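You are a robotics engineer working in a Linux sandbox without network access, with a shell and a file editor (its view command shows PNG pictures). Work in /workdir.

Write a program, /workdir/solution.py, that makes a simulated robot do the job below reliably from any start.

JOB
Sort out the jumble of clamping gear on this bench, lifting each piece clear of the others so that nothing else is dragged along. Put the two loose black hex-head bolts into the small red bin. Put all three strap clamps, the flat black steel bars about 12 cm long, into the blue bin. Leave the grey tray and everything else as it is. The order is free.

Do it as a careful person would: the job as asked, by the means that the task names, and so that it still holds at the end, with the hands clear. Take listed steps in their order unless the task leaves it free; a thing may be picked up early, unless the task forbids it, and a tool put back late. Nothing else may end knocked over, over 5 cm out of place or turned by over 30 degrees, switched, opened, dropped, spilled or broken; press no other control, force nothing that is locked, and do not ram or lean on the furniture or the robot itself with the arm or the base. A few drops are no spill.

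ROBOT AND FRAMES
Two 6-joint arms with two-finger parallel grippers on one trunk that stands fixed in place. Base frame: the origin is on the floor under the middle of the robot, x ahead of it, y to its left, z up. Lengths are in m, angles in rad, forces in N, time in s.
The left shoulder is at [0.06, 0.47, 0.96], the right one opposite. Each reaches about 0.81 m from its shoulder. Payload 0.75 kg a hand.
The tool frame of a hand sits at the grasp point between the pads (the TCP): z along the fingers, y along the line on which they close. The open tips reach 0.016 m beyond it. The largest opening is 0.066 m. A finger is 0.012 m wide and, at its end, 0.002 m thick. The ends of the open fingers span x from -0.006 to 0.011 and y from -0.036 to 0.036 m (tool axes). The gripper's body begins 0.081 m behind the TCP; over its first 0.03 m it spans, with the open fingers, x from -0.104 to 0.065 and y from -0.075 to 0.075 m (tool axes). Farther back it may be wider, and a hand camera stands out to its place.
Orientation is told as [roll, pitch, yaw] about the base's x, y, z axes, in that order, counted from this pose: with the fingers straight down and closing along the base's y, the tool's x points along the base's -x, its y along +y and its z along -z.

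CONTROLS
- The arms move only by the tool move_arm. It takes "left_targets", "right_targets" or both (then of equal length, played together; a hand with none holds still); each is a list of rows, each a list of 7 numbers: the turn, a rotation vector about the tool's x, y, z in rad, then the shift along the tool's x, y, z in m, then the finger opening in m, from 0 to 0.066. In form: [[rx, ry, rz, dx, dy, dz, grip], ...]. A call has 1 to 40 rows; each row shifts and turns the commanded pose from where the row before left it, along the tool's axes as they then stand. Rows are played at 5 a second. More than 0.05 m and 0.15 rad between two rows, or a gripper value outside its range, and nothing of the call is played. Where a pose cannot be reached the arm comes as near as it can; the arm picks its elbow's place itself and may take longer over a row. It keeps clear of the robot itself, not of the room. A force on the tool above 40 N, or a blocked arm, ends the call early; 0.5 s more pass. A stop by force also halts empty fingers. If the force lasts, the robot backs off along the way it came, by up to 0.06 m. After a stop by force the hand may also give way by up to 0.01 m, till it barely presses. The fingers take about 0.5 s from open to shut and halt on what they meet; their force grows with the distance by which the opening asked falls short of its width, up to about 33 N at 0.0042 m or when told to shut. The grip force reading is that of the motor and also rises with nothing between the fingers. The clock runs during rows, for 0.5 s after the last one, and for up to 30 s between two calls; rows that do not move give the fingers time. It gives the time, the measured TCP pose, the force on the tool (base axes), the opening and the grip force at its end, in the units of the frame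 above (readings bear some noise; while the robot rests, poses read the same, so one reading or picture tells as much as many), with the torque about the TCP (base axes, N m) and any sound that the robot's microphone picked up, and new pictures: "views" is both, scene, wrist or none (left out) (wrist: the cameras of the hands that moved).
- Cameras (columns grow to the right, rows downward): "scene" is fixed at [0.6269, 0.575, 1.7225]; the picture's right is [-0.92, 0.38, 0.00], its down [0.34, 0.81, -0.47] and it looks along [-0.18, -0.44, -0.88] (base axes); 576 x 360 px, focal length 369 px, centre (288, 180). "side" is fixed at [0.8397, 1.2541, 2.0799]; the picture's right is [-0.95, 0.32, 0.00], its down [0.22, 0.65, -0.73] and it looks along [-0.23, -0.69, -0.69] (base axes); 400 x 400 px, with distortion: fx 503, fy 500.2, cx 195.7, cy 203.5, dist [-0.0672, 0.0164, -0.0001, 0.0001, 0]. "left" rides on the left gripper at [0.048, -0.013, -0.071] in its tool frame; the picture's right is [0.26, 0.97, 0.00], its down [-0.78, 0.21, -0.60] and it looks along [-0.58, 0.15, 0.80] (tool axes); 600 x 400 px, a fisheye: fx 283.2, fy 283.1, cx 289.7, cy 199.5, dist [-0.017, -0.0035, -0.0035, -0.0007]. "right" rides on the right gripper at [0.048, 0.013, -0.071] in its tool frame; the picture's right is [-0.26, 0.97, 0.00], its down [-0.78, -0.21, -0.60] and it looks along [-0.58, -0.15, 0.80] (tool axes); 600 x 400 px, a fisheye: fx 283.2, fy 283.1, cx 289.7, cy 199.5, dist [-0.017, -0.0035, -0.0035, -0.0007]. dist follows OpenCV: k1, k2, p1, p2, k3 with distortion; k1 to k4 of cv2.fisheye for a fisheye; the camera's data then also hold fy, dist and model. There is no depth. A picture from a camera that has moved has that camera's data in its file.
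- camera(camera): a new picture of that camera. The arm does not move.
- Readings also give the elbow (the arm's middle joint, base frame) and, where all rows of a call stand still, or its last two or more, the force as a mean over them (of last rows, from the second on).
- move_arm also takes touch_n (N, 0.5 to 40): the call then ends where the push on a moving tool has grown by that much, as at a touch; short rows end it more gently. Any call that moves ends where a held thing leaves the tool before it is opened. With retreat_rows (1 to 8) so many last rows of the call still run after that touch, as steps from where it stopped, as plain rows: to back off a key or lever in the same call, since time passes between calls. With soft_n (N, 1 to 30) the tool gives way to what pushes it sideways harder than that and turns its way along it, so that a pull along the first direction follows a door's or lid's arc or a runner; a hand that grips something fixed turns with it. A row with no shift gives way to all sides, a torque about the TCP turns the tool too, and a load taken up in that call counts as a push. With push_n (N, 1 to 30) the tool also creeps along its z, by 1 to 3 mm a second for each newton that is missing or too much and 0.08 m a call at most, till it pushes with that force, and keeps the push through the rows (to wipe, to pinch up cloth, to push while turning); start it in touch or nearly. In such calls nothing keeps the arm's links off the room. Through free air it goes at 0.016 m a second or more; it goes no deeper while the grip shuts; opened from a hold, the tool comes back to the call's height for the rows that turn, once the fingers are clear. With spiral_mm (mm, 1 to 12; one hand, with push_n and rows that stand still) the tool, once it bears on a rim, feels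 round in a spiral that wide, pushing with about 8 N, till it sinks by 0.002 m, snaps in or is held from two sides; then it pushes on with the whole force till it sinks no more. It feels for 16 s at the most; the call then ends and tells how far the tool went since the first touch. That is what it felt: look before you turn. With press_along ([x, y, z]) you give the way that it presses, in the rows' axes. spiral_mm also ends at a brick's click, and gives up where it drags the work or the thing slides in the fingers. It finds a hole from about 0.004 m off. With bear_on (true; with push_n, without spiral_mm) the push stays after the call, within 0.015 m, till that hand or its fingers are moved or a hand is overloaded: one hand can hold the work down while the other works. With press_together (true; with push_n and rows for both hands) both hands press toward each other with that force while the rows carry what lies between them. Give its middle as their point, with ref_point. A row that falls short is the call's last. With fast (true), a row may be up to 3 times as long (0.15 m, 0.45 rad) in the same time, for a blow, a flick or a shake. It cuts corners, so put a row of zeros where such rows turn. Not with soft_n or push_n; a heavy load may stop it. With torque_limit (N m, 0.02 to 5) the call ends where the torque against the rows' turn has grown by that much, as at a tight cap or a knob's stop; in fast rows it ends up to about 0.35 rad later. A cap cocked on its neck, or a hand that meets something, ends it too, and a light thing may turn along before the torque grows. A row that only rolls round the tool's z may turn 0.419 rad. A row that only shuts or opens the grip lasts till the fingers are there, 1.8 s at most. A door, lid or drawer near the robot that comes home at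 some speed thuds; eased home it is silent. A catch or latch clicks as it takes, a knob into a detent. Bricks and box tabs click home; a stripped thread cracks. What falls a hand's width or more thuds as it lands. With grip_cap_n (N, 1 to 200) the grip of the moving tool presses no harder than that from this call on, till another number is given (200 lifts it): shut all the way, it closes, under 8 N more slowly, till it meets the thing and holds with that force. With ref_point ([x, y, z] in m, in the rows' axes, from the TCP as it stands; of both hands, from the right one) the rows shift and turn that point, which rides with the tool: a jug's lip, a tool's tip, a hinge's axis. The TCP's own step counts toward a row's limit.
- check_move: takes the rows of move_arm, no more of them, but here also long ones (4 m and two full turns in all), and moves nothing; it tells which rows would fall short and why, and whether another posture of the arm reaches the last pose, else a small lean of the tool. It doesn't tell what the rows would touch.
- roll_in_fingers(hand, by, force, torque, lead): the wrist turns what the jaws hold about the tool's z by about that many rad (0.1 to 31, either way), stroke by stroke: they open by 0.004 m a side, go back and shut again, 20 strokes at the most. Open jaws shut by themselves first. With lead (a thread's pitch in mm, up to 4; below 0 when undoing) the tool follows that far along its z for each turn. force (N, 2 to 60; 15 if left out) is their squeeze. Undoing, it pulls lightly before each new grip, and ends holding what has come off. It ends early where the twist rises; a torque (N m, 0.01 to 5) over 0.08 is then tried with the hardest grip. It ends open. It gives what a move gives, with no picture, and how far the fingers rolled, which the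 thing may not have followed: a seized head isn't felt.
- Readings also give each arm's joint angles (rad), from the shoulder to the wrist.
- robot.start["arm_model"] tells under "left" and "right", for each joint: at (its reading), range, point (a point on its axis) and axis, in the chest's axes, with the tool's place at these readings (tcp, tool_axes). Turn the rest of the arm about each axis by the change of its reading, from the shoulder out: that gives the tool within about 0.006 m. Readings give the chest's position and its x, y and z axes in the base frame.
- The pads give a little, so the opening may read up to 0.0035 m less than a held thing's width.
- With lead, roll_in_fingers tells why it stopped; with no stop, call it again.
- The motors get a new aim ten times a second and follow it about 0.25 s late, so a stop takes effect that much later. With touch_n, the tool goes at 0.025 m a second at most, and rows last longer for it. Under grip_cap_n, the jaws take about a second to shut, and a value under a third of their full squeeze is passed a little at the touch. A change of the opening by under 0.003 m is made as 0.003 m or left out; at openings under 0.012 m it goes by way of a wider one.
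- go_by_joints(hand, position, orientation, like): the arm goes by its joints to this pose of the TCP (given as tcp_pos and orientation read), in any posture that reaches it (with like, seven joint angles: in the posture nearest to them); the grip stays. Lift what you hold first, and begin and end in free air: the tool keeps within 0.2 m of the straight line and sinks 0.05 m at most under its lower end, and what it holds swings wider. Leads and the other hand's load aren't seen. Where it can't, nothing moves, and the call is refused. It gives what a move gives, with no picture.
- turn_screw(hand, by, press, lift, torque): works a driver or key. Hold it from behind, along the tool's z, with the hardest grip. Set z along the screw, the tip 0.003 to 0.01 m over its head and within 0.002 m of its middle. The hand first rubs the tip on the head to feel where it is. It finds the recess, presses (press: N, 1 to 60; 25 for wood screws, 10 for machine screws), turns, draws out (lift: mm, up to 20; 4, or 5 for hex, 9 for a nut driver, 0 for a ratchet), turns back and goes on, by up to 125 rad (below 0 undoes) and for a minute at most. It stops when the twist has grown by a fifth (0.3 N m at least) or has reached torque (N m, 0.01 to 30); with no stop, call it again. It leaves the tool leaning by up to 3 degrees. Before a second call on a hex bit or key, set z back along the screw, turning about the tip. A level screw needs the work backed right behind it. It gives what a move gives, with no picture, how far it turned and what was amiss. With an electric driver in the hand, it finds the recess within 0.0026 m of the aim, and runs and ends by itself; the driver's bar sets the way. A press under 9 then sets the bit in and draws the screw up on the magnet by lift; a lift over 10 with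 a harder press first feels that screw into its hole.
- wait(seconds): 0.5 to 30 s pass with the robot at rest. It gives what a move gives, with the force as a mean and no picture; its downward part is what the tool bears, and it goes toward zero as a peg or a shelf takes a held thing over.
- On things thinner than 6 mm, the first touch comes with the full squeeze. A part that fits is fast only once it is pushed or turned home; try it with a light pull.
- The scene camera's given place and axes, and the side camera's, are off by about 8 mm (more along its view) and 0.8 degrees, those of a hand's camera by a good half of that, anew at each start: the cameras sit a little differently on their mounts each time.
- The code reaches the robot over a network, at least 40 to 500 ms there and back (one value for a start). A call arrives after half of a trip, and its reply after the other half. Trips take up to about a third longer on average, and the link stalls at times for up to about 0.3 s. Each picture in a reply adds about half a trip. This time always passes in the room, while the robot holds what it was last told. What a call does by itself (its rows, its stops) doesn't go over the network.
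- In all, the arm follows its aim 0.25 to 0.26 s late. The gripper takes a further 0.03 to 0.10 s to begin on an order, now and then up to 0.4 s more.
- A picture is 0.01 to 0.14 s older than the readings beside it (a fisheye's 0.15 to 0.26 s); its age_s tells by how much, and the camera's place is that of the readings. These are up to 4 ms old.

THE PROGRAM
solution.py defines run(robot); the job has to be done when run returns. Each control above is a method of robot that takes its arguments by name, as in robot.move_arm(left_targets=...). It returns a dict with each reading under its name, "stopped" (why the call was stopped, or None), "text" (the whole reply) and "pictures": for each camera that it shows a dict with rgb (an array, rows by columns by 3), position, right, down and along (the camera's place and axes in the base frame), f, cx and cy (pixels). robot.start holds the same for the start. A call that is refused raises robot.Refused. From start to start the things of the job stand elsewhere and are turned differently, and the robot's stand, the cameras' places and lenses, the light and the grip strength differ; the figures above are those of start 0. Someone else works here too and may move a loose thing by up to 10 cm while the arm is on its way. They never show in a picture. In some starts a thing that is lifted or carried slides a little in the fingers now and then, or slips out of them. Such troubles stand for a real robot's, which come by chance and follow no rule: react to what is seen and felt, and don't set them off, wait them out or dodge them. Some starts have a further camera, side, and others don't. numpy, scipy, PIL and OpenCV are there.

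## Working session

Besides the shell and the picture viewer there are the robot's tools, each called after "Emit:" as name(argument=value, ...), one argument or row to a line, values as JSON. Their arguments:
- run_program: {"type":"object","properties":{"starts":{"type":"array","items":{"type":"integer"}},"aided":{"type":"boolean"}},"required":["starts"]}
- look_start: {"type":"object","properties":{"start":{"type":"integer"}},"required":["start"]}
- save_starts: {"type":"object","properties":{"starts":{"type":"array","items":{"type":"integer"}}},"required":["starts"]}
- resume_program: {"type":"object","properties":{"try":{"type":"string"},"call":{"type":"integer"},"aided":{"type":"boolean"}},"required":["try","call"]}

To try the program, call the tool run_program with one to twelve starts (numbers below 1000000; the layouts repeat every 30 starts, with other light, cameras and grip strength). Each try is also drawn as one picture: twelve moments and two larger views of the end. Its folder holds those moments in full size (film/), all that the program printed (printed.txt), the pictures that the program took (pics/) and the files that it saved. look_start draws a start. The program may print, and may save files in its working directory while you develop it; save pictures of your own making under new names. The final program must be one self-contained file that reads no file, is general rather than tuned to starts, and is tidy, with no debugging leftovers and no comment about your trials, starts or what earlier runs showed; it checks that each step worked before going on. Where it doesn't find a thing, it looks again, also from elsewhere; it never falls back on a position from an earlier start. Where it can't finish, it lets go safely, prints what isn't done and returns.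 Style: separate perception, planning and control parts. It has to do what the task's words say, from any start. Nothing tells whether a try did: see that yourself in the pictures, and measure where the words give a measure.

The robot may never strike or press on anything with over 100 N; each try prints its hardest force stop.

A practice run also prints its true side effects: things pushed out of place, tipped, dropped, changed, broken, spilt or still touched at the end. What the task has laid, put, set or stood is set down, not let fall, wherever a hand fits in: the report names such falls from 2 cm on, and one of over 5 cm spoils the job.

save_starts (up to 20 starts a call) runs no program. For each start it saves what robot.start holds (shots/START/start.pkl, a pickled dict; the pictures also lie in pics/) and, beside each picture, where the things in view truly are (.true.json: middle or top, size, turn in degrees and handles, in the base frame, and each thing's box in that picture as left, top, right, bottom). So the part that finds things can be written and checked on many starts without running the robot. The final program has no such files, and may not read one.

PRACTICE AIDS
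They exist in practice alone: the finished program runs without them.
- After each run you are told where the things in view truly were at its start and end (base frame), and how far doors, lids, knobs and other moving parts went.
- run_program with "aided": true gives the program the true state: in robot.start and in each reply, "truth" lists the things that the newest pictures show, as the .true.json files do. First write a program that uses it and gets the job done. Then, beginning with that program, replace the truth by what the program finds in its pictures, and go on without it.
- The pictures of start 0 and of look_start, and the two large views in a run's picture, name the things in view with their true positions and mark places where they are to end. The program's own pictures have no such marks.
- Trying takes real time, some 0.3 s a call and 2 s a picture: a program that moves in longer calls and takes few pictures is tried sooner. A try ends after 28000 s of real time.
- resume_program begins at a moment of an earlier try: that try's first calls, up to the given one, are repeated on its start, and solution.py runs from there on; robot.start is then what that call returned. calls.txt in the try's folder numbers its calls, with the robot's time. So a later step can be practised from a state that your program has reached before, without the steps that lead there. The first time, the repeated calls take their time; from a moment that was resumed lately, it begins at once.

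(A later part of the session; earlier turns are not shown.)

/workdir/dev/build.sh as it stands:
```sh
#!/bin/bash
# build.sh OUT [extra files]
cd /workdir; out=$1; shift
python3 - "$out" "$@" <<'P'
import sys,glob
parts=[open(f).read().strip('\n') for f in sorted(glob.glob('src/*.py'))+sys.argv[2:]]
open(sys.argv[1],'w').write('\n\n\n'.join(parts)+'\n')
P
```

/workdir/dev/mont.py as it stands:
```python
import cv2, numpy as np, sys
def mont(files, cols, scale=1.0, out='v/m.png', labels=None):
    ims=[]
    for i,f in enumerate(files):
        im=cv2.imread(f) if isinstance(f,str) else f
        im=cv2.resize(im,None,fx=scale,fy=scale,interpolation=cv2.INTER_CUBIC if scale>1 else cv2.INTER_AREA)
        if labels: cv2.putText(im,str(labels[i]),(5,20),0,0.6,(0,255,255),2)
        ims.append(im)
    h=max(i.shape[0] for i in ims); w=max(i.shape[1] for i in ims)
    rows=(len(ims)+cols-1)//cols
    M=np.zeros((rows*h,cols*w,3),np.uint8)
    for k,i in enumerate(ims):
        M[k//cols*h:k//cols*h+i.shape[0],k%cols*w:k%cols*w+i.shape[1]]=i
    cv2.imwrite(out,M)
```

```bash
cd /workdir && cat src/40_estimate.py src/50_scene.py
```

```text
# --------------------------------------------------------------------------------------
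# Perception: one joint estimate of where cameras and things are
# --------------------------------------------------------------------------------------

def spread_of(shift, angle):
    return np.array([shift] * 3 + [angle] * 3)


def level_spread(shift, angle):
    """The doubt of a thing that rests on a level face."""
    return np.array([shift, shift, 1e-4, 1e-3, 1e-3, angle])


class Thing:
    """Something with a pose. While that is lost, last_seen and contents tell what was known."""

    def __init__(self, name, shape=None, pose=None):
        self.name, self.shape, self.pose = name, shape, pose
        self.last_seen, self.contents = None, {}


class Estimate:
    """A Kalman filter over the poses of things and cameras, fed with edges."""

    def __init__(self, things):
        self.slots = {thing: slice(6 * i, 6 * i + 6) for i, thing in enumerate(things)}
        self.covariance = np.zeros((6 * len(things),) * 2)

    def place(self, thing, pose, spread):
        """Sets a thing's pose anew and forgets what was known of it."""
        self.covariance[self.slots[thing]] = self.covariance[:, self.slots[thing]] = 0
        thing.pose = pose
        self.loosen(thing, spread)

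    def loosen(self, thing, spread):
        self.covariance[self.slots[thing], self.slots[thing]] += np.diag(np.square(spread))

    def doubt(self, thing):
        return self.covariance[self.slots[thing], self.slots[thing]]

    def saved(self):
        return self.covariance.copy(), {thing: thing.pose for thing in self.slots}

    def restore(self, saved):
        self.covariance = saved[0].copy()
        for thing, pose in saved[1].items():
            thing.pose = pose

    def aim(self, camera, outlines):
        """Searches a camera's doubt for the pose that explains most edges."""
        view = camera.view
        points = np.vstack([o.points for o in outlines])
        tangents = np.vstack([o.tangents for o in outlines])
        random = np.random.default_rng(0)
        chosen = random.permutation(len(points))[:160]
        root = np.linalg.cholesky(self.doubt(camera))
        draws = np.vstack([np.zeros(6), 1.2 * random.normal(size=(2500, 6))])
        for tolerance, scatter in ((5.0, 0.45), (3.5, 0.22), (2.5, 0.1), (2.0, 0.0)):
            poses = nudged(camera.pose, draws @ root.T)
            to_camera = inverse(poses @ camera.mount)
            turned = tangents[chosen] @ to_camera[:, :3, :3].swapaxes(1, 2)
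            gaps, shown = view.edge_gaps(*view.lines(carry(to_camera, points[chosen]), turned))
            scores = np.where(shown, bell(gaps, tolerance), 0.3).mean(1)
            order = np.argsort(0.002 * (draws ** 2).sum(1) - scores)[:25]
            parents = draws[order]
            children = parents.repeat(30, 0) + scatter * random.normal(size=(750, 6))
            draws = np.vstack([parents, children])
        return poses[order[0]]

    def absorb(self, camera, first_guess, things, blockers):
        """Fits the camera and the things together to one picture."""
        before = {thing: thing.pose for thing in self.slots if thing.pose is not None}
        view, size = camera.view, len(self.covariance)
        change = np.zeros(size)
        change[self.slots[camera]] = twist_between(camera.pose, first_guess)
        camera.pose = first_guess
        for reach in (4, 3, 2, 1.5, 1.5) if view.fisheye else (2.5, 1.5, 1.2, 1.2):
            view.pose = camera.pose @ camera.mount
            firmness, pull = np.zeros((size, size)), np.zeros(size)
            for thing in things:
                outline = outline_of(view, thing, blockers).match(reach)
                rows = np.zeros((len(outline.points), size))
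                rows[:, self.slots[thing]] = outline.equations(thing.pose[:3, 3])
                rows[:, self.slots[camera]] = -outline.equations(camera.pose[:3, 3])
                weighted = rows.T * outline.weights / 3
                firmness += weighted @ rows
                pull += weighted @ (outline.offsets / outline.scale)
            covariance = np.linalg.solve(np.eye(size) + self.covariance @ firmness, self.covariance)
            change = covariance @ (pull + firmness @ change)
            for thing, pose in before.items():
                thing.pose = nudged(pose, change[self.slots[thing]])
        self.covariance = (covariance + covariance.T) / 2
        view.pose = camera.pose @ camera.mount


def outline_of(view, thing, blockers):
    return Outline(view, thing.shape, thing.pose, [b for b in blockers if b is not thing])


def find_mount(view, nominal, opening):
    """Where a hand's camera truly sits on the tool, from where it shows the fingers."""
    fingers = finger_shape(opening)
    view.pose = nominal
    outline = Outline(view, fingers, np.eye(4))
    steps = np.linspace(-0.016, 0.016, 19)
    shifts, to_camera = box(steps, steps, steps), inverse(nominal)
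    points = carry(to_camera, outline.points[::3] + shifts[:, None])
    gaps, shown = view.edge_gaps(*view.lines(points, outline.tangents[::3] @ to_camera[:3, :3].T))
    scores = (bell(gaps, 3.5) * shown).mean(1) - 200 * (shifts ** 2).sum(1)
    fits = [fit_pose([view], fingers, make_pose(shifts[i]), spread_of(0.004, 0.006))
            for i in np.argsort(-scores)[:5]]
    pose = max(fits, key=lambda fit: Outline(view, fingers, fit).match(1.5).hits().sum())
    return inverse(pose) @ nominal
# --------------------------------------------------------------------------------------
# Perception: the scene, kept up to date picture by picture
# --------------------------------------------------------------------------------------

FOUND_SPREADS = {OVERHEAD: level_spread(0.03, 0.05), CONTAINER: level_spread(0.03, 0.1),
                 PIECE: level_spread(0.003, 0.05)}
BORNE_OUT, BELIED = 0.55, 0.38  # a picture's support that confirms a thing's place, or refutes it
SLANTS = (0.0, 0.2, -0.2, 0.45, -0.45)  # of a piece that has one end on something


def levelled(pose):
    """The upright pose on the bench under a pose."""
    return make_pose((*pose[:2, 3], BENCH_TOP), about(2, np.arctan2(pose[1, 0], pose[0, 0])))


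def settled(shape, pose):
    """The pose in which a piece comes to rest when it is let go just above the floor."""
    lie = max(shape.lies, key=lambda lie: lie[2, :3] @ pose[2, :3])
    return levelled(pose @ inverse(lie)) @ lie


def facing(pose, other):
    """A container's pose, turned half round if that brings it nearer to another."""
    return pose @ make_pose(axes=about(2, np.pi * (pose[:3, 0] @ other[:3, 0] < 0)))


def spots_in(container, step):
    return spots_around(container.pose, container.shape.half - 0.012, step)


def lies_in(thing, container):
    if thing.pose is None or container.pose is None or container.shape.rank != CONTAINER:
        return False
    place = (inverse(container.pose) @ thing.pose)[:3, 3]
    room = (*container.shape.half - WALL, container.shape.height + 0.005)
    return bool((np.abs(place) < room).all())


class Camera(Thing):
    """A fixed camera with its newest view."""

    def __init__(self, name, picture):
        self.view, self.mount, self.spread = View(picture), np.eye(4), spread_of(0.008, 0.014)
        super().__init__(name, pose=self.view.pose)

    def take(self, picture):
        self.view = View(picture)
        self.view.pose = self.pose @ self.mount


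class HandCamera(Camera):
    """A camera that rides on a tool. Its pose is the true pose of that tool."""

    def __init__(self, side, picture, reading, width):
        super().__init__(side, picture)
        self.mount = find_mount(self.view, inverse(reading) @ self.view.pose, width)
        self.pose, self.reading, self.spread = reading, reading, spread_of(0.006, 0.05)
        self.view.pose = reading @ self.mount
        self.hide(finger_shape(width), np.eye(4))

    @property
    def offset(self):
        """The twist from the tool's reading to its true pose."""
        return twist_between(self.reading, self.pose)

    def hide(self, shape, pose):
        covered = self.view.cover(shape.solids, inverse(self.mount) @ pose, 4)
        self.view.clear = self.view.clear & ~covered

    def advance(self, picture, reading, width, load):
        """Takes a new view, and tells how much doubt the way to it has added."""
        shift, angle = gap_between(self.reading, reading)
        travel = min(shift + 0.1 * angle, 0.3)
        self.pose, self.reading = nudged(reading, self.offset), reading
        self.view = View(picture)
        self.hide(finger_shape(width), np.eye(4))
        if load:
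            self.view.pose = self.mount
            load.pose = find_in_fingers(self.view, load.shape, load.pose, -self.pose[2, :3])
            self.hide(load.shape, load.pose)
        self.view.pose = self.pose @ self.mount
        return spread_of(0.001 + 0.01 * travel, 0.005 + 0.06 * travel)


class Scene:
    """What is on the bench. A thing whose place is not known has no pose."""

    def __init__(self, cameras):
        self.beam, self.tray = Thing("tapping arm", BEAM), Thing("tray", TRAY)
        self.blue_bin, self.red_bin = Thing("blue bin", BLUE_BIN), Thing("red bin", RED_BIN)
        self.clamps = [Thing("strap clamp", CLAMP) for _ in range(3)]
        self.bolts = [Thing("bolt", BOLT) for _ in range(2)]
        self.containers = [self.tray, self.blue_bin, self.red_bin]
        self.fixtures, self.pieces = [self.beam] + self.containers, self.clamps + self.bolts
        self.cameras, self.recent = cameras, []
        self.estimate = Estimate(cameras + self.fixtures + self.pieces)
        for camera in cameras:
            self.estimate.loosen(camera, camera.spread)

    def known(self, but=None):
        return [t for t in self.fixtures + self.pieces if t.pose is not None and t is not but]

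    def obstacles(self, but=None):
        """What is known, the pieces last seen in a bin, and the rest of the tapping arms."""
        unseen = [Thing(piece.name, piece.shape, piece.last_seen)
                  for piece in self.pieces if piece.pose is None]
        unseen = [t for t in unseen if lies_in(t, self.blue_bin) or lies_in(t, self.red_bin)]
        if self.beam.pose is not None:
            unseen += [Thing(self.beam.name, shape, self.beam.pose @ pose)
                       for shape, pose in BESIDE_BEAM]
        return self.known(but) + unseen

    def lose(self, thing):
        """Notes that a thing is gone from its place, with all that lay in it."""
        thing.contents = {piece: inverse(thing.pose) @ piece.pose
                          for piece in self.pieces if lies_in(piece, thing)}
        for lost in [thing, *thing.contents]:
            lost.last_seen, lost.pose = lost.pose, None
        self.recent = []

    def place(self, thing, pose):
        """Notes where a thing has been found, with all that lay in it."""
        pose = facing(pose, thing.last_seen) if thing.contents else pose
        self.estimate.place(thing, pose, FOUND_SPREADS[thing.shape.rank])
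        for piece, inside in thing.contents.items():
            self.place(piece, pose @ inside)

    def stir(self, place, distance=0.002):
        """Allows for the things around a place having been nudged about that far by a hand."""
        self.recent = []
        for thing in self.known(self.beam):
            if np.linalg.norm(thing.pose[:3, 3] - place) < 0.17:
                self.estimate.loosen(thing, level_spread(distance, distance / thing.shape.radius))

    def register(self, camera, things):
        """Sets a camera and some things right by the camera's newest view."""
        camera.view.pose = camera.pose @ camera.mount
        outlines = {thing: outline_of(camera.view, thing, self.known()) for thing in things}
        if sum(len(outline.points) for outline in outlines.values()) >= 20:
            guess = self.estimate.aim(camera, outlines.values())
            shown = [thing for thing in things if len(outlines[thing].points)]
            self.estimate.absorb(camera, guess, shown, self.known())

    def register_afresh(self, saved, things):
        """Sets all cameras right, beginning from the estimate before the things were found."""
        poses = {thing: thing.pose for thing in things if thing.pose is not None}
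        self.estimate.restore(saved)
        for thing, pose in poses.items():
            self.place(thing, pose)
        for camera in self.cameras:
            self.register(camera, self.known())
        for camera in self.cameras:
            camera.view.pose = camera.pose @ camera.mount

    def find_fixtures(self):
        """Looks for the missing large things in the newest views of all cameras."""
        saved, self.recent = self.estimate.saved(), [camera.view for camera in self.cameras]
        missing = [thing for thing in self.fixtures if thing.pose is None]
        for thing in missing:
            if thing in self.containers:
                thing.pose = self.vote(thing.shape)
                self.register_afresh(saved, missing)
        for thing in [thing for thing in missing if thing.pose is None] + missing:
            unfound = thing.pose is None
            centre, half = (WORK_AREA, WORK_HALF) if unfound else (thing.pose, (0.1, 0.1))
            search = Search(self.recent, thing.shape, centre[:3, 3], self.known(thing))
            found = search.candidates(spots_around(centre, half, thing.shape.step))
            found.append((0.38 if unfound else search.judge(thing.pose)[0], thing.pose))
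            thing.pose = max(found, key=lambda candidate: candidate[0])[1]
        self.register_afresh(saved, missing)
        self.recent = []

    def vote(self, shape):
        """The pose on which views agree best, although their cameras are not yet set right."""
        spots = spots_around(WORK_AREA, WORK_HALF, shape.step)
        loose = [self.estimate.doubt(camera)[3, 3] > 0.02 ** 2 for camera in self.cameras]
        searches = [Search([camera.view], shape, WORK_AREA[:3, 3], self.known())
                    for camera in self.cameras]
        lists = [search.candidates(spots, tilting) for search, tilting in zip(searches, loose)]

        def alike(a, b):
            twist = twist_between(a, b)
            return np.linalg.norm(twist[:3]) < 0.06 and (twist[5] + 0.25) % np.pi < 0.5

        def votes(pose):
            return sum(max((score ** 4 for score, other in found if alike(pose, other)), default=0)
                       for found in lists)

        tallies = [(votes(pose) + score ** 4 * (0.1 if tilting else 0.5), pose)
                   for tilting, found in zip(loose, lists) for score, pose in found]
        tally, pose = max(tallies, key=lambda entry: entry[0], default=(0, None))
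        return levelled(pose) if tally ** 0.25 > 0.55 else None

    def see(self, camera):
        """Takes in the newest view of a hand's camera, and follows what has been moved."""
        saved = self.estimate.saved()
        self.register(camera, self.known())
        doubted = [thing for thing in self.known(self.beam)
                   if self.support(thing, camera.view) < BORNE_OUT]
        if doubted:
            self.estimate.restore(saved)
            doubted += [piece for piece in self.pieces if any(lies_in(piece, t) for t in doubted)]
            self.register(camera, [thing for thing in self.known() if thing not in doubted])
            for thing in self.known():
                if thing in doubted and thing.pose is not None:
                    self.trace(thing, camera)
        self.recent = self.recent[-4:] + [camera.view]

    def support(self, thing, view):
        """How well a view bears a thing out; fully, if it shows too little of it to tell."""
        outline = outline_of(view, thing, self.known())
        distance = np.linalg.norm(view.pose[:3, 3] - thing.pose[:3, 3])
        least_share, most_distance = (0.45, 0.25) if thing in self.pieces else (0.25, 0.45)
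        if outline.share_in_view < least_share or distance > most_distance:
            return 1.0
        return support([outline.match(1.5)], 0.65)

    def trace(self, thing, camera):
        """Looks for a thing around the place where a view fails to show it."""
        view, shape = camera.view, thing.shape
        if self.support(thing, view) < BORNE_OUT:
            search = Search([view], shape, thing.pose[:3, 3], self.known(thing))
            spots = spots_around(levelled(thing.pose), (0.12, 0.12), shape.step)
            for container in self.containers:
                if shape.rank == PIECE and lies_in(thing, container):
                    spots = spots_in(container, shape.step)
            found = search.candidates(spots, shape.rank == CONTAINER)
            merits = [score + 0.08 * within(pose, thing.pose, 0.02, 0.3) for score, pose in found]
            score, pose = found[np.argmax(merits)] if found else (0, None)
            moved = score > max(search.judge(thing.pose)[0] + 0.1, BORNE_OUT)
            if moved or self.support(thing, view) < BELIED:
                self.lose(thing)
            if moved and (shape.rank == PIECE or score > 0.7):
                self.place(thing, pose if shape.rank == PIECE else levelled(pose))
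        if thing.pose is not None:
            self.register(camera, [thing])

    def areas_around(self, lead):
        """Spots where a piece may lie, area by area from a place on, and whether each has walls."""
        def remoteness(area):
            spots, walled = area
            return np.linalg.norm(spots - lead, axis=1).min() - 0.015 * walled

        lead = np.r_[lead[:2], BENCH_TOP]
        areas = [(spots_in(t, BOLT.step), True) for t in self.containers if t.pose is not None]
        for centre in lead + box((0, -0.2, 0.2), (0, -0.2, 0.2), [0]):
            if (np.abs(centre - WORK_AREA[:3, 3])[:2] < WORK_HALF).all():
                areas.append((spots_around(make_pose(centre), (0.11, 0.11), BOLT.step), False))
        return sorted(areas, key=remoteness)

    def find_pieces(self, camera, spots, least, tilting):
        """Looks for the missing pieces in the recent views, taking the clearest first."""
        for slant in SLANTS if tilting else SLANTS[:1]:
            while missing := {piece.shape: piece for piece in self.pieces if piece.pose is None}:
                found = [(0, None, None)]
                for shape, piece in missing.items():
                    search = Search(self.recent[::-1], shape, spots.mean(0), self.known())
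                    found += [(*entry, piece) for entry in search.candidates(spots, tilting, slant)]
                score, pose, piece = max(found, key=lambda entry: entry[0])
                if score < least:
                    break
                self.place(piece, pose)
                self.trace(piece, camera)
```

```bash
cd /workdir && cat dev/logw.py dev/replay.py dev/tools.py; ls runs/030_start208/pics | head -100; head -50 runs/030_start208/calls.txt | cut -c1-150
```

```text
import pickle,time,traceback
LOG=[]; CALLS=[]; OUT=open('out.txt','w'); JOB=[]
def P(*a): print(*a,file=OUT,flush=True)
I=lambda v:(np.asarray(v)*1e3).round().astype(int)
class Tap:
    def __init__(s,r): s.r=r; s.start=r.start; s.Refused=r.Refused; CALLS.append(('start',None,r.start)); s.truth=r.start.get('truth')
    def camera(s,**k): x=s.r.camera(**k); CALLS.append(('camera',k,x)); s.truth=x.get('truth'); return x
    def move_arm(s,**k): x=s.r.move_arm(**k); CALLS.append(('move',k,x)); return x
_f=Hand.follow
def follow(s,path,pace=BRISK,may_touch=False):
    q0=s.joints
    try: m=_f(s,path,pace,may_touch)
    except Setback as e: P('  STOP',len(CALLS)-1,e,s.joints.round(2),'dq',I(path[-1]-q0)); raise
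    P('   ',s.side[0],'c%d t%.0f'%(len(CALLS)-1,s.t),'q',I(s.joints[:3]),'e',I(s.joints-path[-1]),'mm',I(m),'F',s.F,'w',s.width); return m
Hand.follow=follow
_t=Hand.take_readings
def tr(s,r): _t(s,r); s.F=round(np.linalg.norm(r[s.side+'_contact_force'])); s.t=r['t']
Hand.take_readings=tr
def short(sc,t): return (t.name[:4] if t in sc.fixtures else t.name[0]+str(sc.pieces.index(t)))
def where(p): return '%s %d'%(I(p[:3,3]),np.degrees(np.arctan2(p[1,0],p[0,0])))+('' if p[2,2]>.99 else ' z%s'%p[2,:3].round(2))
_l=Worker.look
def look(s):
    h=s.hand; sc=s.scene; before=h.load and h.load.pose; t0=time.time(); prior=[t.pose for t in sc.fixtures+sc.pieces]; cov=sc.estimate.covariance.copy(); off=s.camera.offset; last=s.camera.reading
    _l(s); v=s.camera.view
    P('  look',len(LOG),'c%d'%(len(CALLS)-1),I(h.pose[:3,3]),I(s.arm.offset),' '.join('%s:%.2f'%(short(sc,t),x) for t in sc.known() for x in [sc.support(t,v)] if x<1),'%.1fs'%(time.time()-t0))
    LOG.append(dict(call=len(CALLS)-1,pose=h.pose,mount=s.camera.mount,width=h.width,reading=h.reading,side=h.side,load=h.load and (h.load.piece.name,h.load.pose),load0=before,things=[(t.name,t.pose) for t in sc.known()],prior=prior,cov=cov,off=off,last=last))
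Worker.look=look
def wrap(cls,name,show):
    f=getattr(cls,name)
    def g(s,*a,**k):
        m=show(s,*a,**k)
        if m is not None: P(name.upper(),m)
        try: return f(s,*a,**k)
        except Setback as e:
            if cls is Job: P('SETBACK',e)
            raise
    setattr(cls,name,g)
for n in ('survey','unload','seek','pick','recover','withdraw'): wrap(Job,n,lambda s,*a:None)
wrap(Scene,'lose',lambda s,t:short(s,t))
wrap(Scene,'place',lambda s,t,p:None if getattr(s,'quiet',0) else short(s,t)+' '+where(p))
wrap(Worker,'take',lambda s,p,g:'%s %s cost %.1f %s lean %s'%(short(s.scene,p),where(p.pose),g.cost,I([g.opening,g.depth,g.ease_out]),(p.pose@g.pose)[2,:2].round(2)))
wrap(Worker,'deliver',lambda s,t,n:t.name)
wrap(Worker,'face',lambda s,sp,e:I(sp.mean(0)))
_ff=Scene.find_fixtures
def ff(s):
    s.quiet=1; t0=time.time(); _ff(s); s.quiet=0; P('FIXTURES',[t.pose is not None and where(t.pose) for t in s.fixtures],'%.0fs'%(time.time()-t0))
Scene.find_fixtures=ff
_c=Search.candidates
def cand(s,spots,*a):
    f=_c(s,spots,*a)
    if not getattr(JOB[0].scene,'quiet',0): P('      cand',len(s.views),'; '.join('%.2f %s'%(a,where(p)) for a,p in f[:4]))
    return f
Search.candidates=cand
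_pc=plan_carry
def plan_carry(arm,start,load,*a,**k):
    r=_pc(arm,start,load,*a,**k)
    if JOB[0].active.hand.load: P('      carry',r and '%.1f to %s'%(r[0],where(arm.tool_pose(r[2][-1])@load.pose)))
    return r
def run(robot):
    t0=time.time()
    try: JOB.append(Job(Tap(robot))); (main(JOB[0]) if 'main' in globals() else JOB[0].run())
    except Exception as e: P(traceback.format_exc()); print(traceback.format_exc()[-300:])
    finally: P('END %.0fs real %.0fs cpu'%(time.time()-t0,time.process_time())); pickle.dump((LOG,CALLS),open('log.pkl','wb'))
"""replay.py run : feeds logged replies to dev/sol.py and checks that it makes the same calls"""
import sys,pickle,numpy as np,time
import sol
LOG,CALLS=pickle.load(open('/workdir/runs/%s/log.pkl'%sys.argv[1],'rb'))
class R:
    class Refused(Exception): pass
    start=CALLS[0][2]; i=0; worst=0
    def nxt(s,kind,k):
        s.i+=1; c=CALLS[s.i]
        if c[0]!=kind or c[1].keys()!=k.keys(): sys.exit('%s DIFF at %d: %s %s vs %s'%(sys.argv[1],s.i,kind,list(k),c[0]))
        for n in k:
            if kind=='move':
                a,b=np.array(k[n]),np.array(c[1][n])
                if a.shape!=b.shape or abs(a-b).max()>2e-3: sys.exit('%s DIFF at %d %s %s worst before %.1e'%(sys.argv[1],s.i,a.shape,b.shape,s.worst))
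                s.worst=max(s.worst,abs(a-b).max())
        return c[2]
    def camera(s,**k): return s.nxt('camera',k)
    def move_arm(s,**k): return s.nxt('move',k)
r=R(); t=time.time(); sol.run(r); print(sys.argv[1],'same',r.i,'of',len(CALLS)-1,'worst %.1e'%r.worst,'%.0fs'%(time.time()-t))
import sys; sys.path.insert(0,'/workdir/dev')
from mont import *; from truth import *; from sol import *
SECOND_BEAM=BESIDE_BEAM[0][1]
def true_pose(t):
    n=t['name']; c=np.array(t['centre']); R=turn([0,0,np.radians(t.get('yaw',0))])
    if 'tray' in n: return TRAY,make_pose([*c[:2],BENCH_TOP],R)
    if n=='reject bin': return RED_BIN,make_pose([*c[:2],BENCH_TOP],R@turn([0,0,np.pi/2]))
    if n=='parts bin': return BLUE_BIN,make_pose([*c[:2],BENCH_TOP],R@turn([0,0,np.pi/2]))
    if 'strap' in n: return CLAMP,make_pose(c+R@[.0025,0,-.0025],R@turn([0,0,np.pi]))
    if 'bolt' in n: return BOLT,make_pose(c+R@[-.007,0,-.0003],R@turn([0,.08,0]))
    return None,None
def true_things(T):
    out=[]
    for t in T:
        sh,p=true_pose(t)
        if sh is not None: out.append(Thing(t['name'],sh,p))
        if sh is TRAY:
            c=p[:3,3]
            out.append(Thing('beam',BEAM,make_pose(c+[.385,.39,0],turn([0,0,np.arctan2(-.487,-.276)]))@make_pose([.6,0,0])))
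    return out
def draw(view,things,k=1.5,blockers=None):
    im=cv2.resize(view.rgb[...,::-1],None,fx=k,fy=k,interpolation=cv2.INTER_CUBIC)
    cs,_=cv2.findContours(view.clear.astype(np.uint8),cv2.RETR_LIST,cv2.CHAIN_APPROX_SIMPLE)
    cv2.polylines(im,[((c+.5)*k).astype(np.int32) for c in cs],True,(255,255,0),1)
    for t in things:
        o=outline_of(view,t,blockers or things).match(1.5)
        for p,h in zip(o.pixels,o.hits()): cv2.circle(im,tuple(((p+.5)*k-.5).round().astype(int)),1,(0,255,0) if h>.5 else (255,0,255),-1)
    return im
def read_pose(r,side): return make_pose(r[side+'_tcp_pos'],Rotation.from_euler('xyz',r[side+'_orientation']).as_matrix()@FINGERS_DOWN)
SH={'report tray':TRAY,'reject bin':RED_BIN,'parts bin':BLUE_BIN,'strap clamp':CLAMP,'long hex bolt':BOLT,'tapping arm':BEAM,'beam':BEAM,'tray':TRAY,'red bin':RED_BIN,'blue bin':BLUE_BIN,'bolt':BOLT}
def logview(e):
    v=View(e['pic']); v.pose=e['pose']@e['mount']; m=inverse(e['mount'])
    v.clear=v.lens_area&~v.cover(finger_shape(e['width']).solids,m,4)
    if e['load']: v.clear&=~v.cover(SH[e['load'][0]].solids,m@e['load'][1],6)
    return v,[Thing(n,SH[n],p) for n,p in e['things'] if n not in('bench','beam')]
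def log(name): return pickle.load(open(f'/workdir/runs/{name}/log.pkl','rb'))
I=lambda v:(np.asarray(v)*1e3).round().astype(int)
np.set_printoptions(linewidth=200,suppress=True,precision=3)
def regview(s,c):
    pose,m=pickle.load(open('/workdir/dev/reg.pkl','rb'))[s,c]; v=View(start(s)['pictures'][c]); v.pose=pose
    if v.fisheye: v.clear=v.lens_area&~v.cover(finger_shape(.0659).solids,inverse(m),4)
    return v
def crop(v,T,k=4,size=(400,300),blockers=None):
    im=draw(v,T,k,blockers); c=v.pixels(carry(inverse(v.pose),T[0].pose[None,:3,3]))[0]*k
    return cv2.getRectSubPix(im,size,(float(c[0]),float(c[1])))
import functools,glob
@functools.lru_cache(2)
def runlog(name):
    d=sorted(glob.glob(f'/workdir/runs/{name}'))[-1]; return pickle.load(open(d+'/log.pkl','rb'))
def lv(name,i):
    L,C=runlog(name); e=dict(L[i]); r=C[e['call']][2]; e['pic']=r['pictures'][e['side']]; v,T=logview(e); return v,T,e,r.get('truth')
def sheet(name,looks,out,k=1,cols=2):
    ims=[]
    for i in looks:
        v,T,e,_=lv(name,i); im=draw(v,T,k)
        if e['load']:
            v.clear=v.lens_area&~v.cover(finger_shape(e['width']).solids,inverse(e['mount']),4)
            for p in Outline(v,SH[e['load'][0]],e['pose']@e['load'][1]).match(1.5).pixels: cv2.circle(im,tuple((p*k).round().astype(int)),2,(0,255,255),-1)
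        cv2.putText(im,str(i),(5,25),0,.8,(0,255,255),2); ims.append(im)
    while len(ims)%cols: ims.append(0*ims[0])
    cv2.imwrite('/workdir/v/'+out,np.vstack([np.hstack(ims[i:i+cols]) for i in range(0,len(ims),cols)]))
def cmp(name,looks=None):
    L,C=runlog(name)
    for i in looks or range(len(L)):
        e=L[i]; A=true_things(C[e['call']][2]['truth']); out=[]
        for n,p in e['things']:
            c=[t for t in A if t.shape is SH[n]]
            if c:
                t=min(c,key=lambda t:gap_between(t.pose,p)[0]); q=facing(p,t.pose); d=twist_between(t.pose,q)
                if np.linalg.norm(d[:3])<.05: out.append('%s%s %d,%d,%d'%(n[:2],'*'*int(t.shape.rank==PIECE and (q!=p).any()),*I(d[[0,1,5]])))
        print(i,' | '.join(out))
def moves(name,thr=.003,skip=('arm','rag','drawer')):
    """true displacements between calls (aided runs)"""
    L,C=runlog(name); last={}
    for i,(k,a,r) in enumerate(C):
        T=[t for t in r.get('truth',[]) if not any(s in t['name'] for s in skip)]
        for n in {t['name'] for t in T}:
            cur=[np.array(t['centre']) for t in T if t['name']==n]
            if 'bin' in n or 'tray' in n:
                if n in last and np.linalg.norm(cur[0]-last[n])>thr: print(' c%d'%i,k,n,I(cur[0]-last[n]))
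                if n not in last or np.linalg.norm(cur[0]-last[n])>thr: last[n]=cur[0]
def beam_moves(name):
    L,C=runlog(name); last={}
    for i,(k,a,r) in enumerate(C):
        for t in r.get('truth',[]):
            if 'housing' in t['name']:
                c=np.array(t['centre']); n=t['name']
                if n in last and np.linalg.norm(c-last[n])>.0015: print(' c%d'%i,n[12:17],'beam',I(c-last[n]))
                last[n]=c
000_left.json
000_left.png
000_right.json
000_right.png
000_scene.json
000_scene.png
000_side.json
000_side.png
004_left.json
004_left.png
007_left.json
007_left.png
010_left.json
010_left.png
015_right.json
015_right.png
018_right.json
018_right.png
020_right.json
020_right.png
023_right.json
023_right.png
027_left.json
027_left.png
030_left.json
030_left.png
032_left.json
032_left.png
036_left.json
036_left.png
038_left.json
038_left.png
042_left.json
042_left.png
045_left.json
045_left.png
047_left.json
047_left.png
057_left.json
057_left.png
060_left.json
060_left.png
062_left.json
062_left.png
066_left.json
066_left.png
068_left.json
068_left.png
071_left.json
071_left.png
081_left.json
081_left.png
085_left.json
085_left.png
087_left.json
087_left.png
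092_left.json
092_left.png
094_left.json
094_left.png
097_left.json
097_left.png
100_left.json
100_left.png
102_left.json
102_left.png
104_left.json
104_left.png
107_left.json
107_left.png
109_left.json
109_left.png
112_left.json
112_left.png
114_left.json
114_left.png
117_left.json
117_left.png
119_left.json
119_left.png
121_left.json
121_left.png
124_left.json
124_left.png
126_left.json
126_left.png
128_left.json
128_left.png
131_left.json
131_left.png
133_left.json
133_left.png
135_left.json
135_left.png
138_left.json
138_left.png
142_right.json
142_right.png
144_right.json
144_right.png
1 21.5 s move_arm
2 24.4 s move_arm
3 24.4 s camera
4 29.8 s move_arm
5 29.9 s camera
6 48.0 s move_arm
7 48.1 s camera
8 81.7 s move_arm
9 87.0 s move_arm
10 87.1 s camera
11 114.4 s move_arm
12 114.5 s camera
13 120.3 s move_arm
14 120.4 s camera
15 134.4 s move_arm
16 134.5 s camera
17 166.0 s move_arm
18 170.8 s move_arm
19 170.9 s camera
20 180.6 s move_arm
21 180.7 s camera
22 185.9 s move_arm
23 186.0 s camera
24 220.3 s move_arm
25 221.5 s move_arm
26 221.6 s camera
27 223.9 s move_arm
28 223.9 s camera
29 227.5 s move_arm
30 228.9 s move_arm
31 231.3 s move_arm
32 231.4 s camera
33 235.5 s move_arm
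34 235.6 s camera
35 240.4 s move_arm
36 240.5 s camera
37 243.8 s move_arm
38 245.2 s move_arm
39 246.2 s move_arm
40 247.4 s move_arm
41 248.4 s move_arm
42 249.8 s move_arm
43 252.0 s move_arm
44 253.6 s move_arm
45 253.7 s camera
46 272.9 s move_arm
47 272.9 s camera
48 276.1 s move_arm
49 276.2 s camera
50 279.6 s move_arm
```

```bash
cd /workdir && md5sum solution.py dev/safe_029.py && diff -r src dev/src_028 && echo same && dev/build.sh solution.py dev/logw.py && dev/build.sh dev/sol.py && wc -l solution.py
```

```text
a292287f45f93f6d7572e62fb5f187ac  solution.py
a292287f45f93f6d7572e62fb5f187ac  dev/safe_029.py
same
2401 solution.py
```

View /workdir/runs/030_start208/pics/107_left.png

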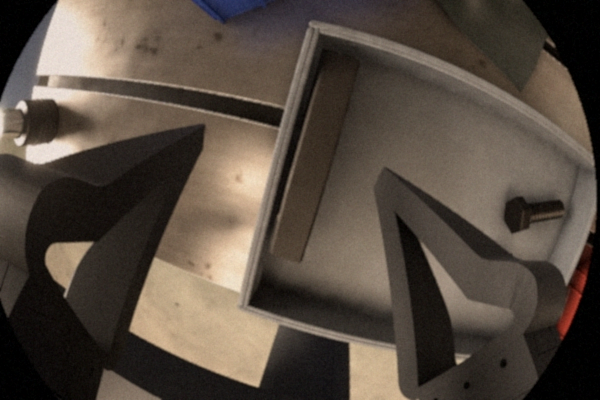

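Emit:
run_program(
  starts=[208,209],
)

```text
start 208: the program ran to its end; ended at 880 s after 182 calls; force stops 0; side effects: none; picture: runs/031_start208/film.png
truly, at the start (base frame, m): long hex bolt middle [0.375, -0.085, 0.791], turned -120.0 degrees; reject bin middle [0.388, -0.269, 0.806], turned 25.0 degrees; long hex bolt middle [0.438, -0.08, 0.791], turned -70.0 degrees; strap clamp middle [0.424, 0.097, 0.799], turned 180.0 degrees; parts bin middle [0.633, 0.182, 0.812], turned 123.0 degrees; strap clamp middle [0.375, 0.024, 0.799], turned -90.0 degrees; strap clamp middle [0.438, 0.024, 0.799], turned -90.0 degrees; first bench front tapping arm elbow middle [0.509, -0.105, 1.24], turned to -0.0 degrees (shut -64.0, open 236.0); report tray middle [0.405, -0.01, 0.793], turned -90.0 degrees; first bench front tapping arm gas spring rod middle [0.454, -0.016, 1.283], turned to -0.0 degrees (shut -80.0, open 80.0); first bench front tapping arm lower bar middle [0.293, 0.0, 1.335], turned to -0.0 degrees (shut 9.0, open -56.0); empty tap holder middle [0.395, 0.39, 0.813], turned 180.0 degrees; first bench front tapping arm housing middle [0.657, 0.145, 1.095], turned to 0.0 degrees (shut -110.0, open 110.0); first bench front tapping arm gas spring middle [0.363, 0.029, 1.385], slid to -0.0 (shut -0.12, open 0.12); shop rag middle [0.617, -0.209, 0.789], its own corners [[0.656, -0.14, 0.787], [0.57, -0.192, 0.777], [0.645, -0.28, 0.777], [0.561, -0.197, 0.777]], 40% lying open; empty tap holder middle [-0.01, 0.149, 1.273], turned -180.0 degrees
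truly, at the end (base frame, m): long hex bolt middle [0.38, -0.245, 0.792], turned -174.0 degrees; reject bin middle [0.388, -0.27, 0.806], turned 24.0 degrees; long hex bolt middle [0.397, -0.278, 0.79], turned 7.0 degrees; strap clamp middle [0.424, 0.099, 0.799], turned 178.0 degrees; parts bin middle [0.631, 0.185, 0.812], turned 124.0 degrees; strap clamp middle [0.583, 0.152, 0.799], turned -56.0 degrees; strap clamp middle [0.639, 0.229, 0.799], turned -137.0 degrees; empty tap holder middle [0.395, 0.39, 0.813], turned 180.0 degrees; setting block middle [0.625, -0.34, 0.802], turned -132.0 degrees; shop rag middle [0.617, -0.209, 0.789], its own corners [[0.656, -0.14, 0.787], [0.57, -0.192, 0.777], [0.645, -0.28, 0.777], [0.561, -0.197, 0.777]], 40% lying open; first bench rear tapping arm housing middle [0.62, -0.57, 1.095], turned to 0.0 degrees (shut -110.0, open 110.0); adjustable wrench middle [0.737, -0.177, 0.784], turned -140.0 degrees; first bench front tapping arm housing middle [0.657, 0.145, 1.095], turned to -0.0 degrees (shut -110.0, open 110.0); first bench rear tapping arm power switch middle [0.718, -0.449, 1.19], turned to 0.0 degrees (shut 0.0, open 90.0); report tray middle [0.405, -0.01, 0.793], turned -90.0 degrees; first bench front tapping arm elbow middle [0.509, -0.105, 1.24], turned to -0.0 degrees (shut -64.0, open 236.0)
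truly, parts that move: first bench front tapping arm elbow turns from -64 (shut) to 236 (open) degrees: -0 at the start, -0 to -0 on the way, -0 at the end; first bench front tapping arm gas spring rod turns from -80 (shut) to 80 (open) degrees: -0 at the start, -0 to -0 on the way, -0 at the end; first bench front tapping arm lower bar turns from 9 (shut) to -56 (open) degrees: -0 at the start, -0 to -0 on the way, -0 at the end; first bench front tapping arm housing turns from -110 (shut) to 110 (open) degrees: 0 at the start, 0 to 0 on the way, -0 at the end; first bench front tapping arm gas spring slides from -120 (shut) to 120 (open) mm: -0 at the start, -0 to -0 on the way, -0 at the end; first bench rear tapping arm housing turns from -110 (shut) to 110 (open) degrees: 0 at the start, 0 to 0 on the way, 0 at the end; first bench right drawer slides from 0 (shut) to 380 (open) mm: 0 at the start, 0 to 0 on the way, 0 at the end; first bench rear tapping arm power switch turns from 0 (shut) to 90 (open) degrees: 0 at the start, 0 to 0 on the way, 0 at the end
Setback: the strap clamp slipped out
Setback: the strap clamp is not where it was seen before
Setback: the strap clamp is not where it was seen before
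Setback: the strap clamp is not where it was seen before
Setback: the strap clamp is not where it was seen before
Setback: the strap clamp is not where it was seen before
Setback: the strap clamp is not where it was seen before
Setback: the strap clamp is not where it was seen before
Setback: the strap clamp is not where it was seen before
Not done: a strap clamp is not seen in the blue bin.

start 209: the program ran to its end; ended at 491 s after 154 calls; force stops 0; side effects: strap clamp was let fall 2 cm into its place; picture: runs/031_start209/film.png
truly, at the start (base frame, m): long hex bolt middle [0.425, -0.135, 0.791], turned -120.0 degrees; reject bin middle [0.457, -0.431, 0.806], turned -157.0 degrees; long hex bolt middle [0.488, -0.13, 0.791], turned -70.0 degrees; strap clamp middle [0.474, 0.047, 0.799], turned 180.0 degrees; parts bin middle [0.655, 0.144, 0.812], turned 11.0 degrees; strap clamp middle [0.425, -0.026, 0.799], turned -90.0 degrees; strap clamp middle [0.488, -0.026, 0.799], turned -90.0 degrees; first bench front tapping arm lower bar middle [0.343, -0.05, 1.335], turned to -0.0 degrees (shut 9.0, open -56.0); first bench front tapping arm gas spring rod middle [0.504, -0.066, 1.283], turned to -0.0 degrees (shut -80.0, open 80.0); first bench front tapping arm elbow middle [0.559, -0.155, 1.24], turned to -0.0 degrees (shut -64.0, open 236.0); empty tap holder middle [0.04, 0.098, 1.273], turned 180.0 degrees; first bench front tapping arm gas spring middle [0.413, -0.021, 1.385], slid to -0.0 (shut -0.12, open 0.12); first bench front tapping arm upper bar middle [0.346, -0.051, 1.431], turned to -0.0 degrees (shut -61.0, open 14.0); first bench front tapping arm chuck middle [0.04, 0.098, 1.31], turned to -0.0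 degrees (shut 0.0, open 360.0); report tray middle [0.455, -0.06, 0.793], turned -90.0 degrees; empty tap holder middle [0.445, 0.34, 0.813], turned 180.0 degrees
truly, at the end (base frame, m): long hex bolt middle [0.446, -0.408, 0.792], turned -158.0 degrees; reject bin middle [0.457, -0.431, 0.806], turned -157.0 degrees; long hex bolt middle [0.467, -0.446, 0.792], turned -146.0 degrees; strap clamp middle [0.629, 0.131, 0.799], turned 118.0 degrees; parts bin middle [0.655, 0.144, 0.812], turned 11.0 degrees; strap clamp middle [0.678, 0.181, 0.799], turned -57.0 degrees; strap clamp middle [0.653, 0.143, 0.799], turned -57.0 degrees; empty tap holder middle [0.445, 0.34, 0.813], turned 180.0 degrees; setting block middle [0.675, -0.39, 0.802], turned -132.0 degrees; shop rag middle [0.667, -0.259, 0.789], its own corners [[0.706, -0.19, 0.787], [0.62, -0.243, 0.777], [0.695, -0.331, 0.777], [0.611, -0.248, 0.777]], 40% lying open; first bench rear tapping arm housing middle [0.67, -0.62, 1.095], turned to 0.0 degrees (shut -110.0, open 110.0); first bench right drawer middle [0.5, -0.266, 0.602], slid to 0.0 (shut 0.0, open 0.38); report tray middle [0.457, -0.061, 0.793], turned -89.0 degrees; adjustable wrench middle [0.787, -0.227, 0.784], turned -140.0 degrees; first bench front tapping arm elbow middle [0.559, -0.155, 1.24], turned to -0.0 degrees (shut -64.0, open 236.0); first bench left drawer middle [0.5, 0.166, 0.602], slid to 0.0 (shut 0.0, open 0.38)
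truly, parts that move: first bench front tapping arm lower bar turns from 9 (shut) to -56 (open) degrees: -0 at the start, -0 to -0 on the way, -0 at the end; first bench front tapping arm gas spring rod turns from -80 (shut) to 80 (open) degrees: -0 at the start, -0 to -0 on the way, -0 at the end; first bench front tapping arm elbow turns from -64 (shut) to 236 (open) degrees: -0 at the start, -0 to -0 on the way, -0 at the end; first bench front tapping arm gas spring slides from -120 (shut) to 120 (open) mm: -0 at the start, -0 to -0 on the way, -0 at the end; first bench front tapping arm upper bar turns from -61 (shut) to 14 (open) degrees: -0 at the start, -0 to -0 on the way, -0 at the end; first bench front tapping arm chuck turns from 0 (shut) to 360 (open) degrees: -0 at the start, -0 to -0 on the way, -0 at the end; first bench rear tapping arm housing turns from -110 (shut) to 110 (open) degrees: 0 at the start, 0 to 0 on the way, 0 at the end; first bench right drawer slides from 0 (shut) to 380 (open) mm: 0 at the start, 0 to 0 on the way, 0 at the end
Setback: the strap clamp is not where it was seen before
Setback: the strap clamp slipped out
```

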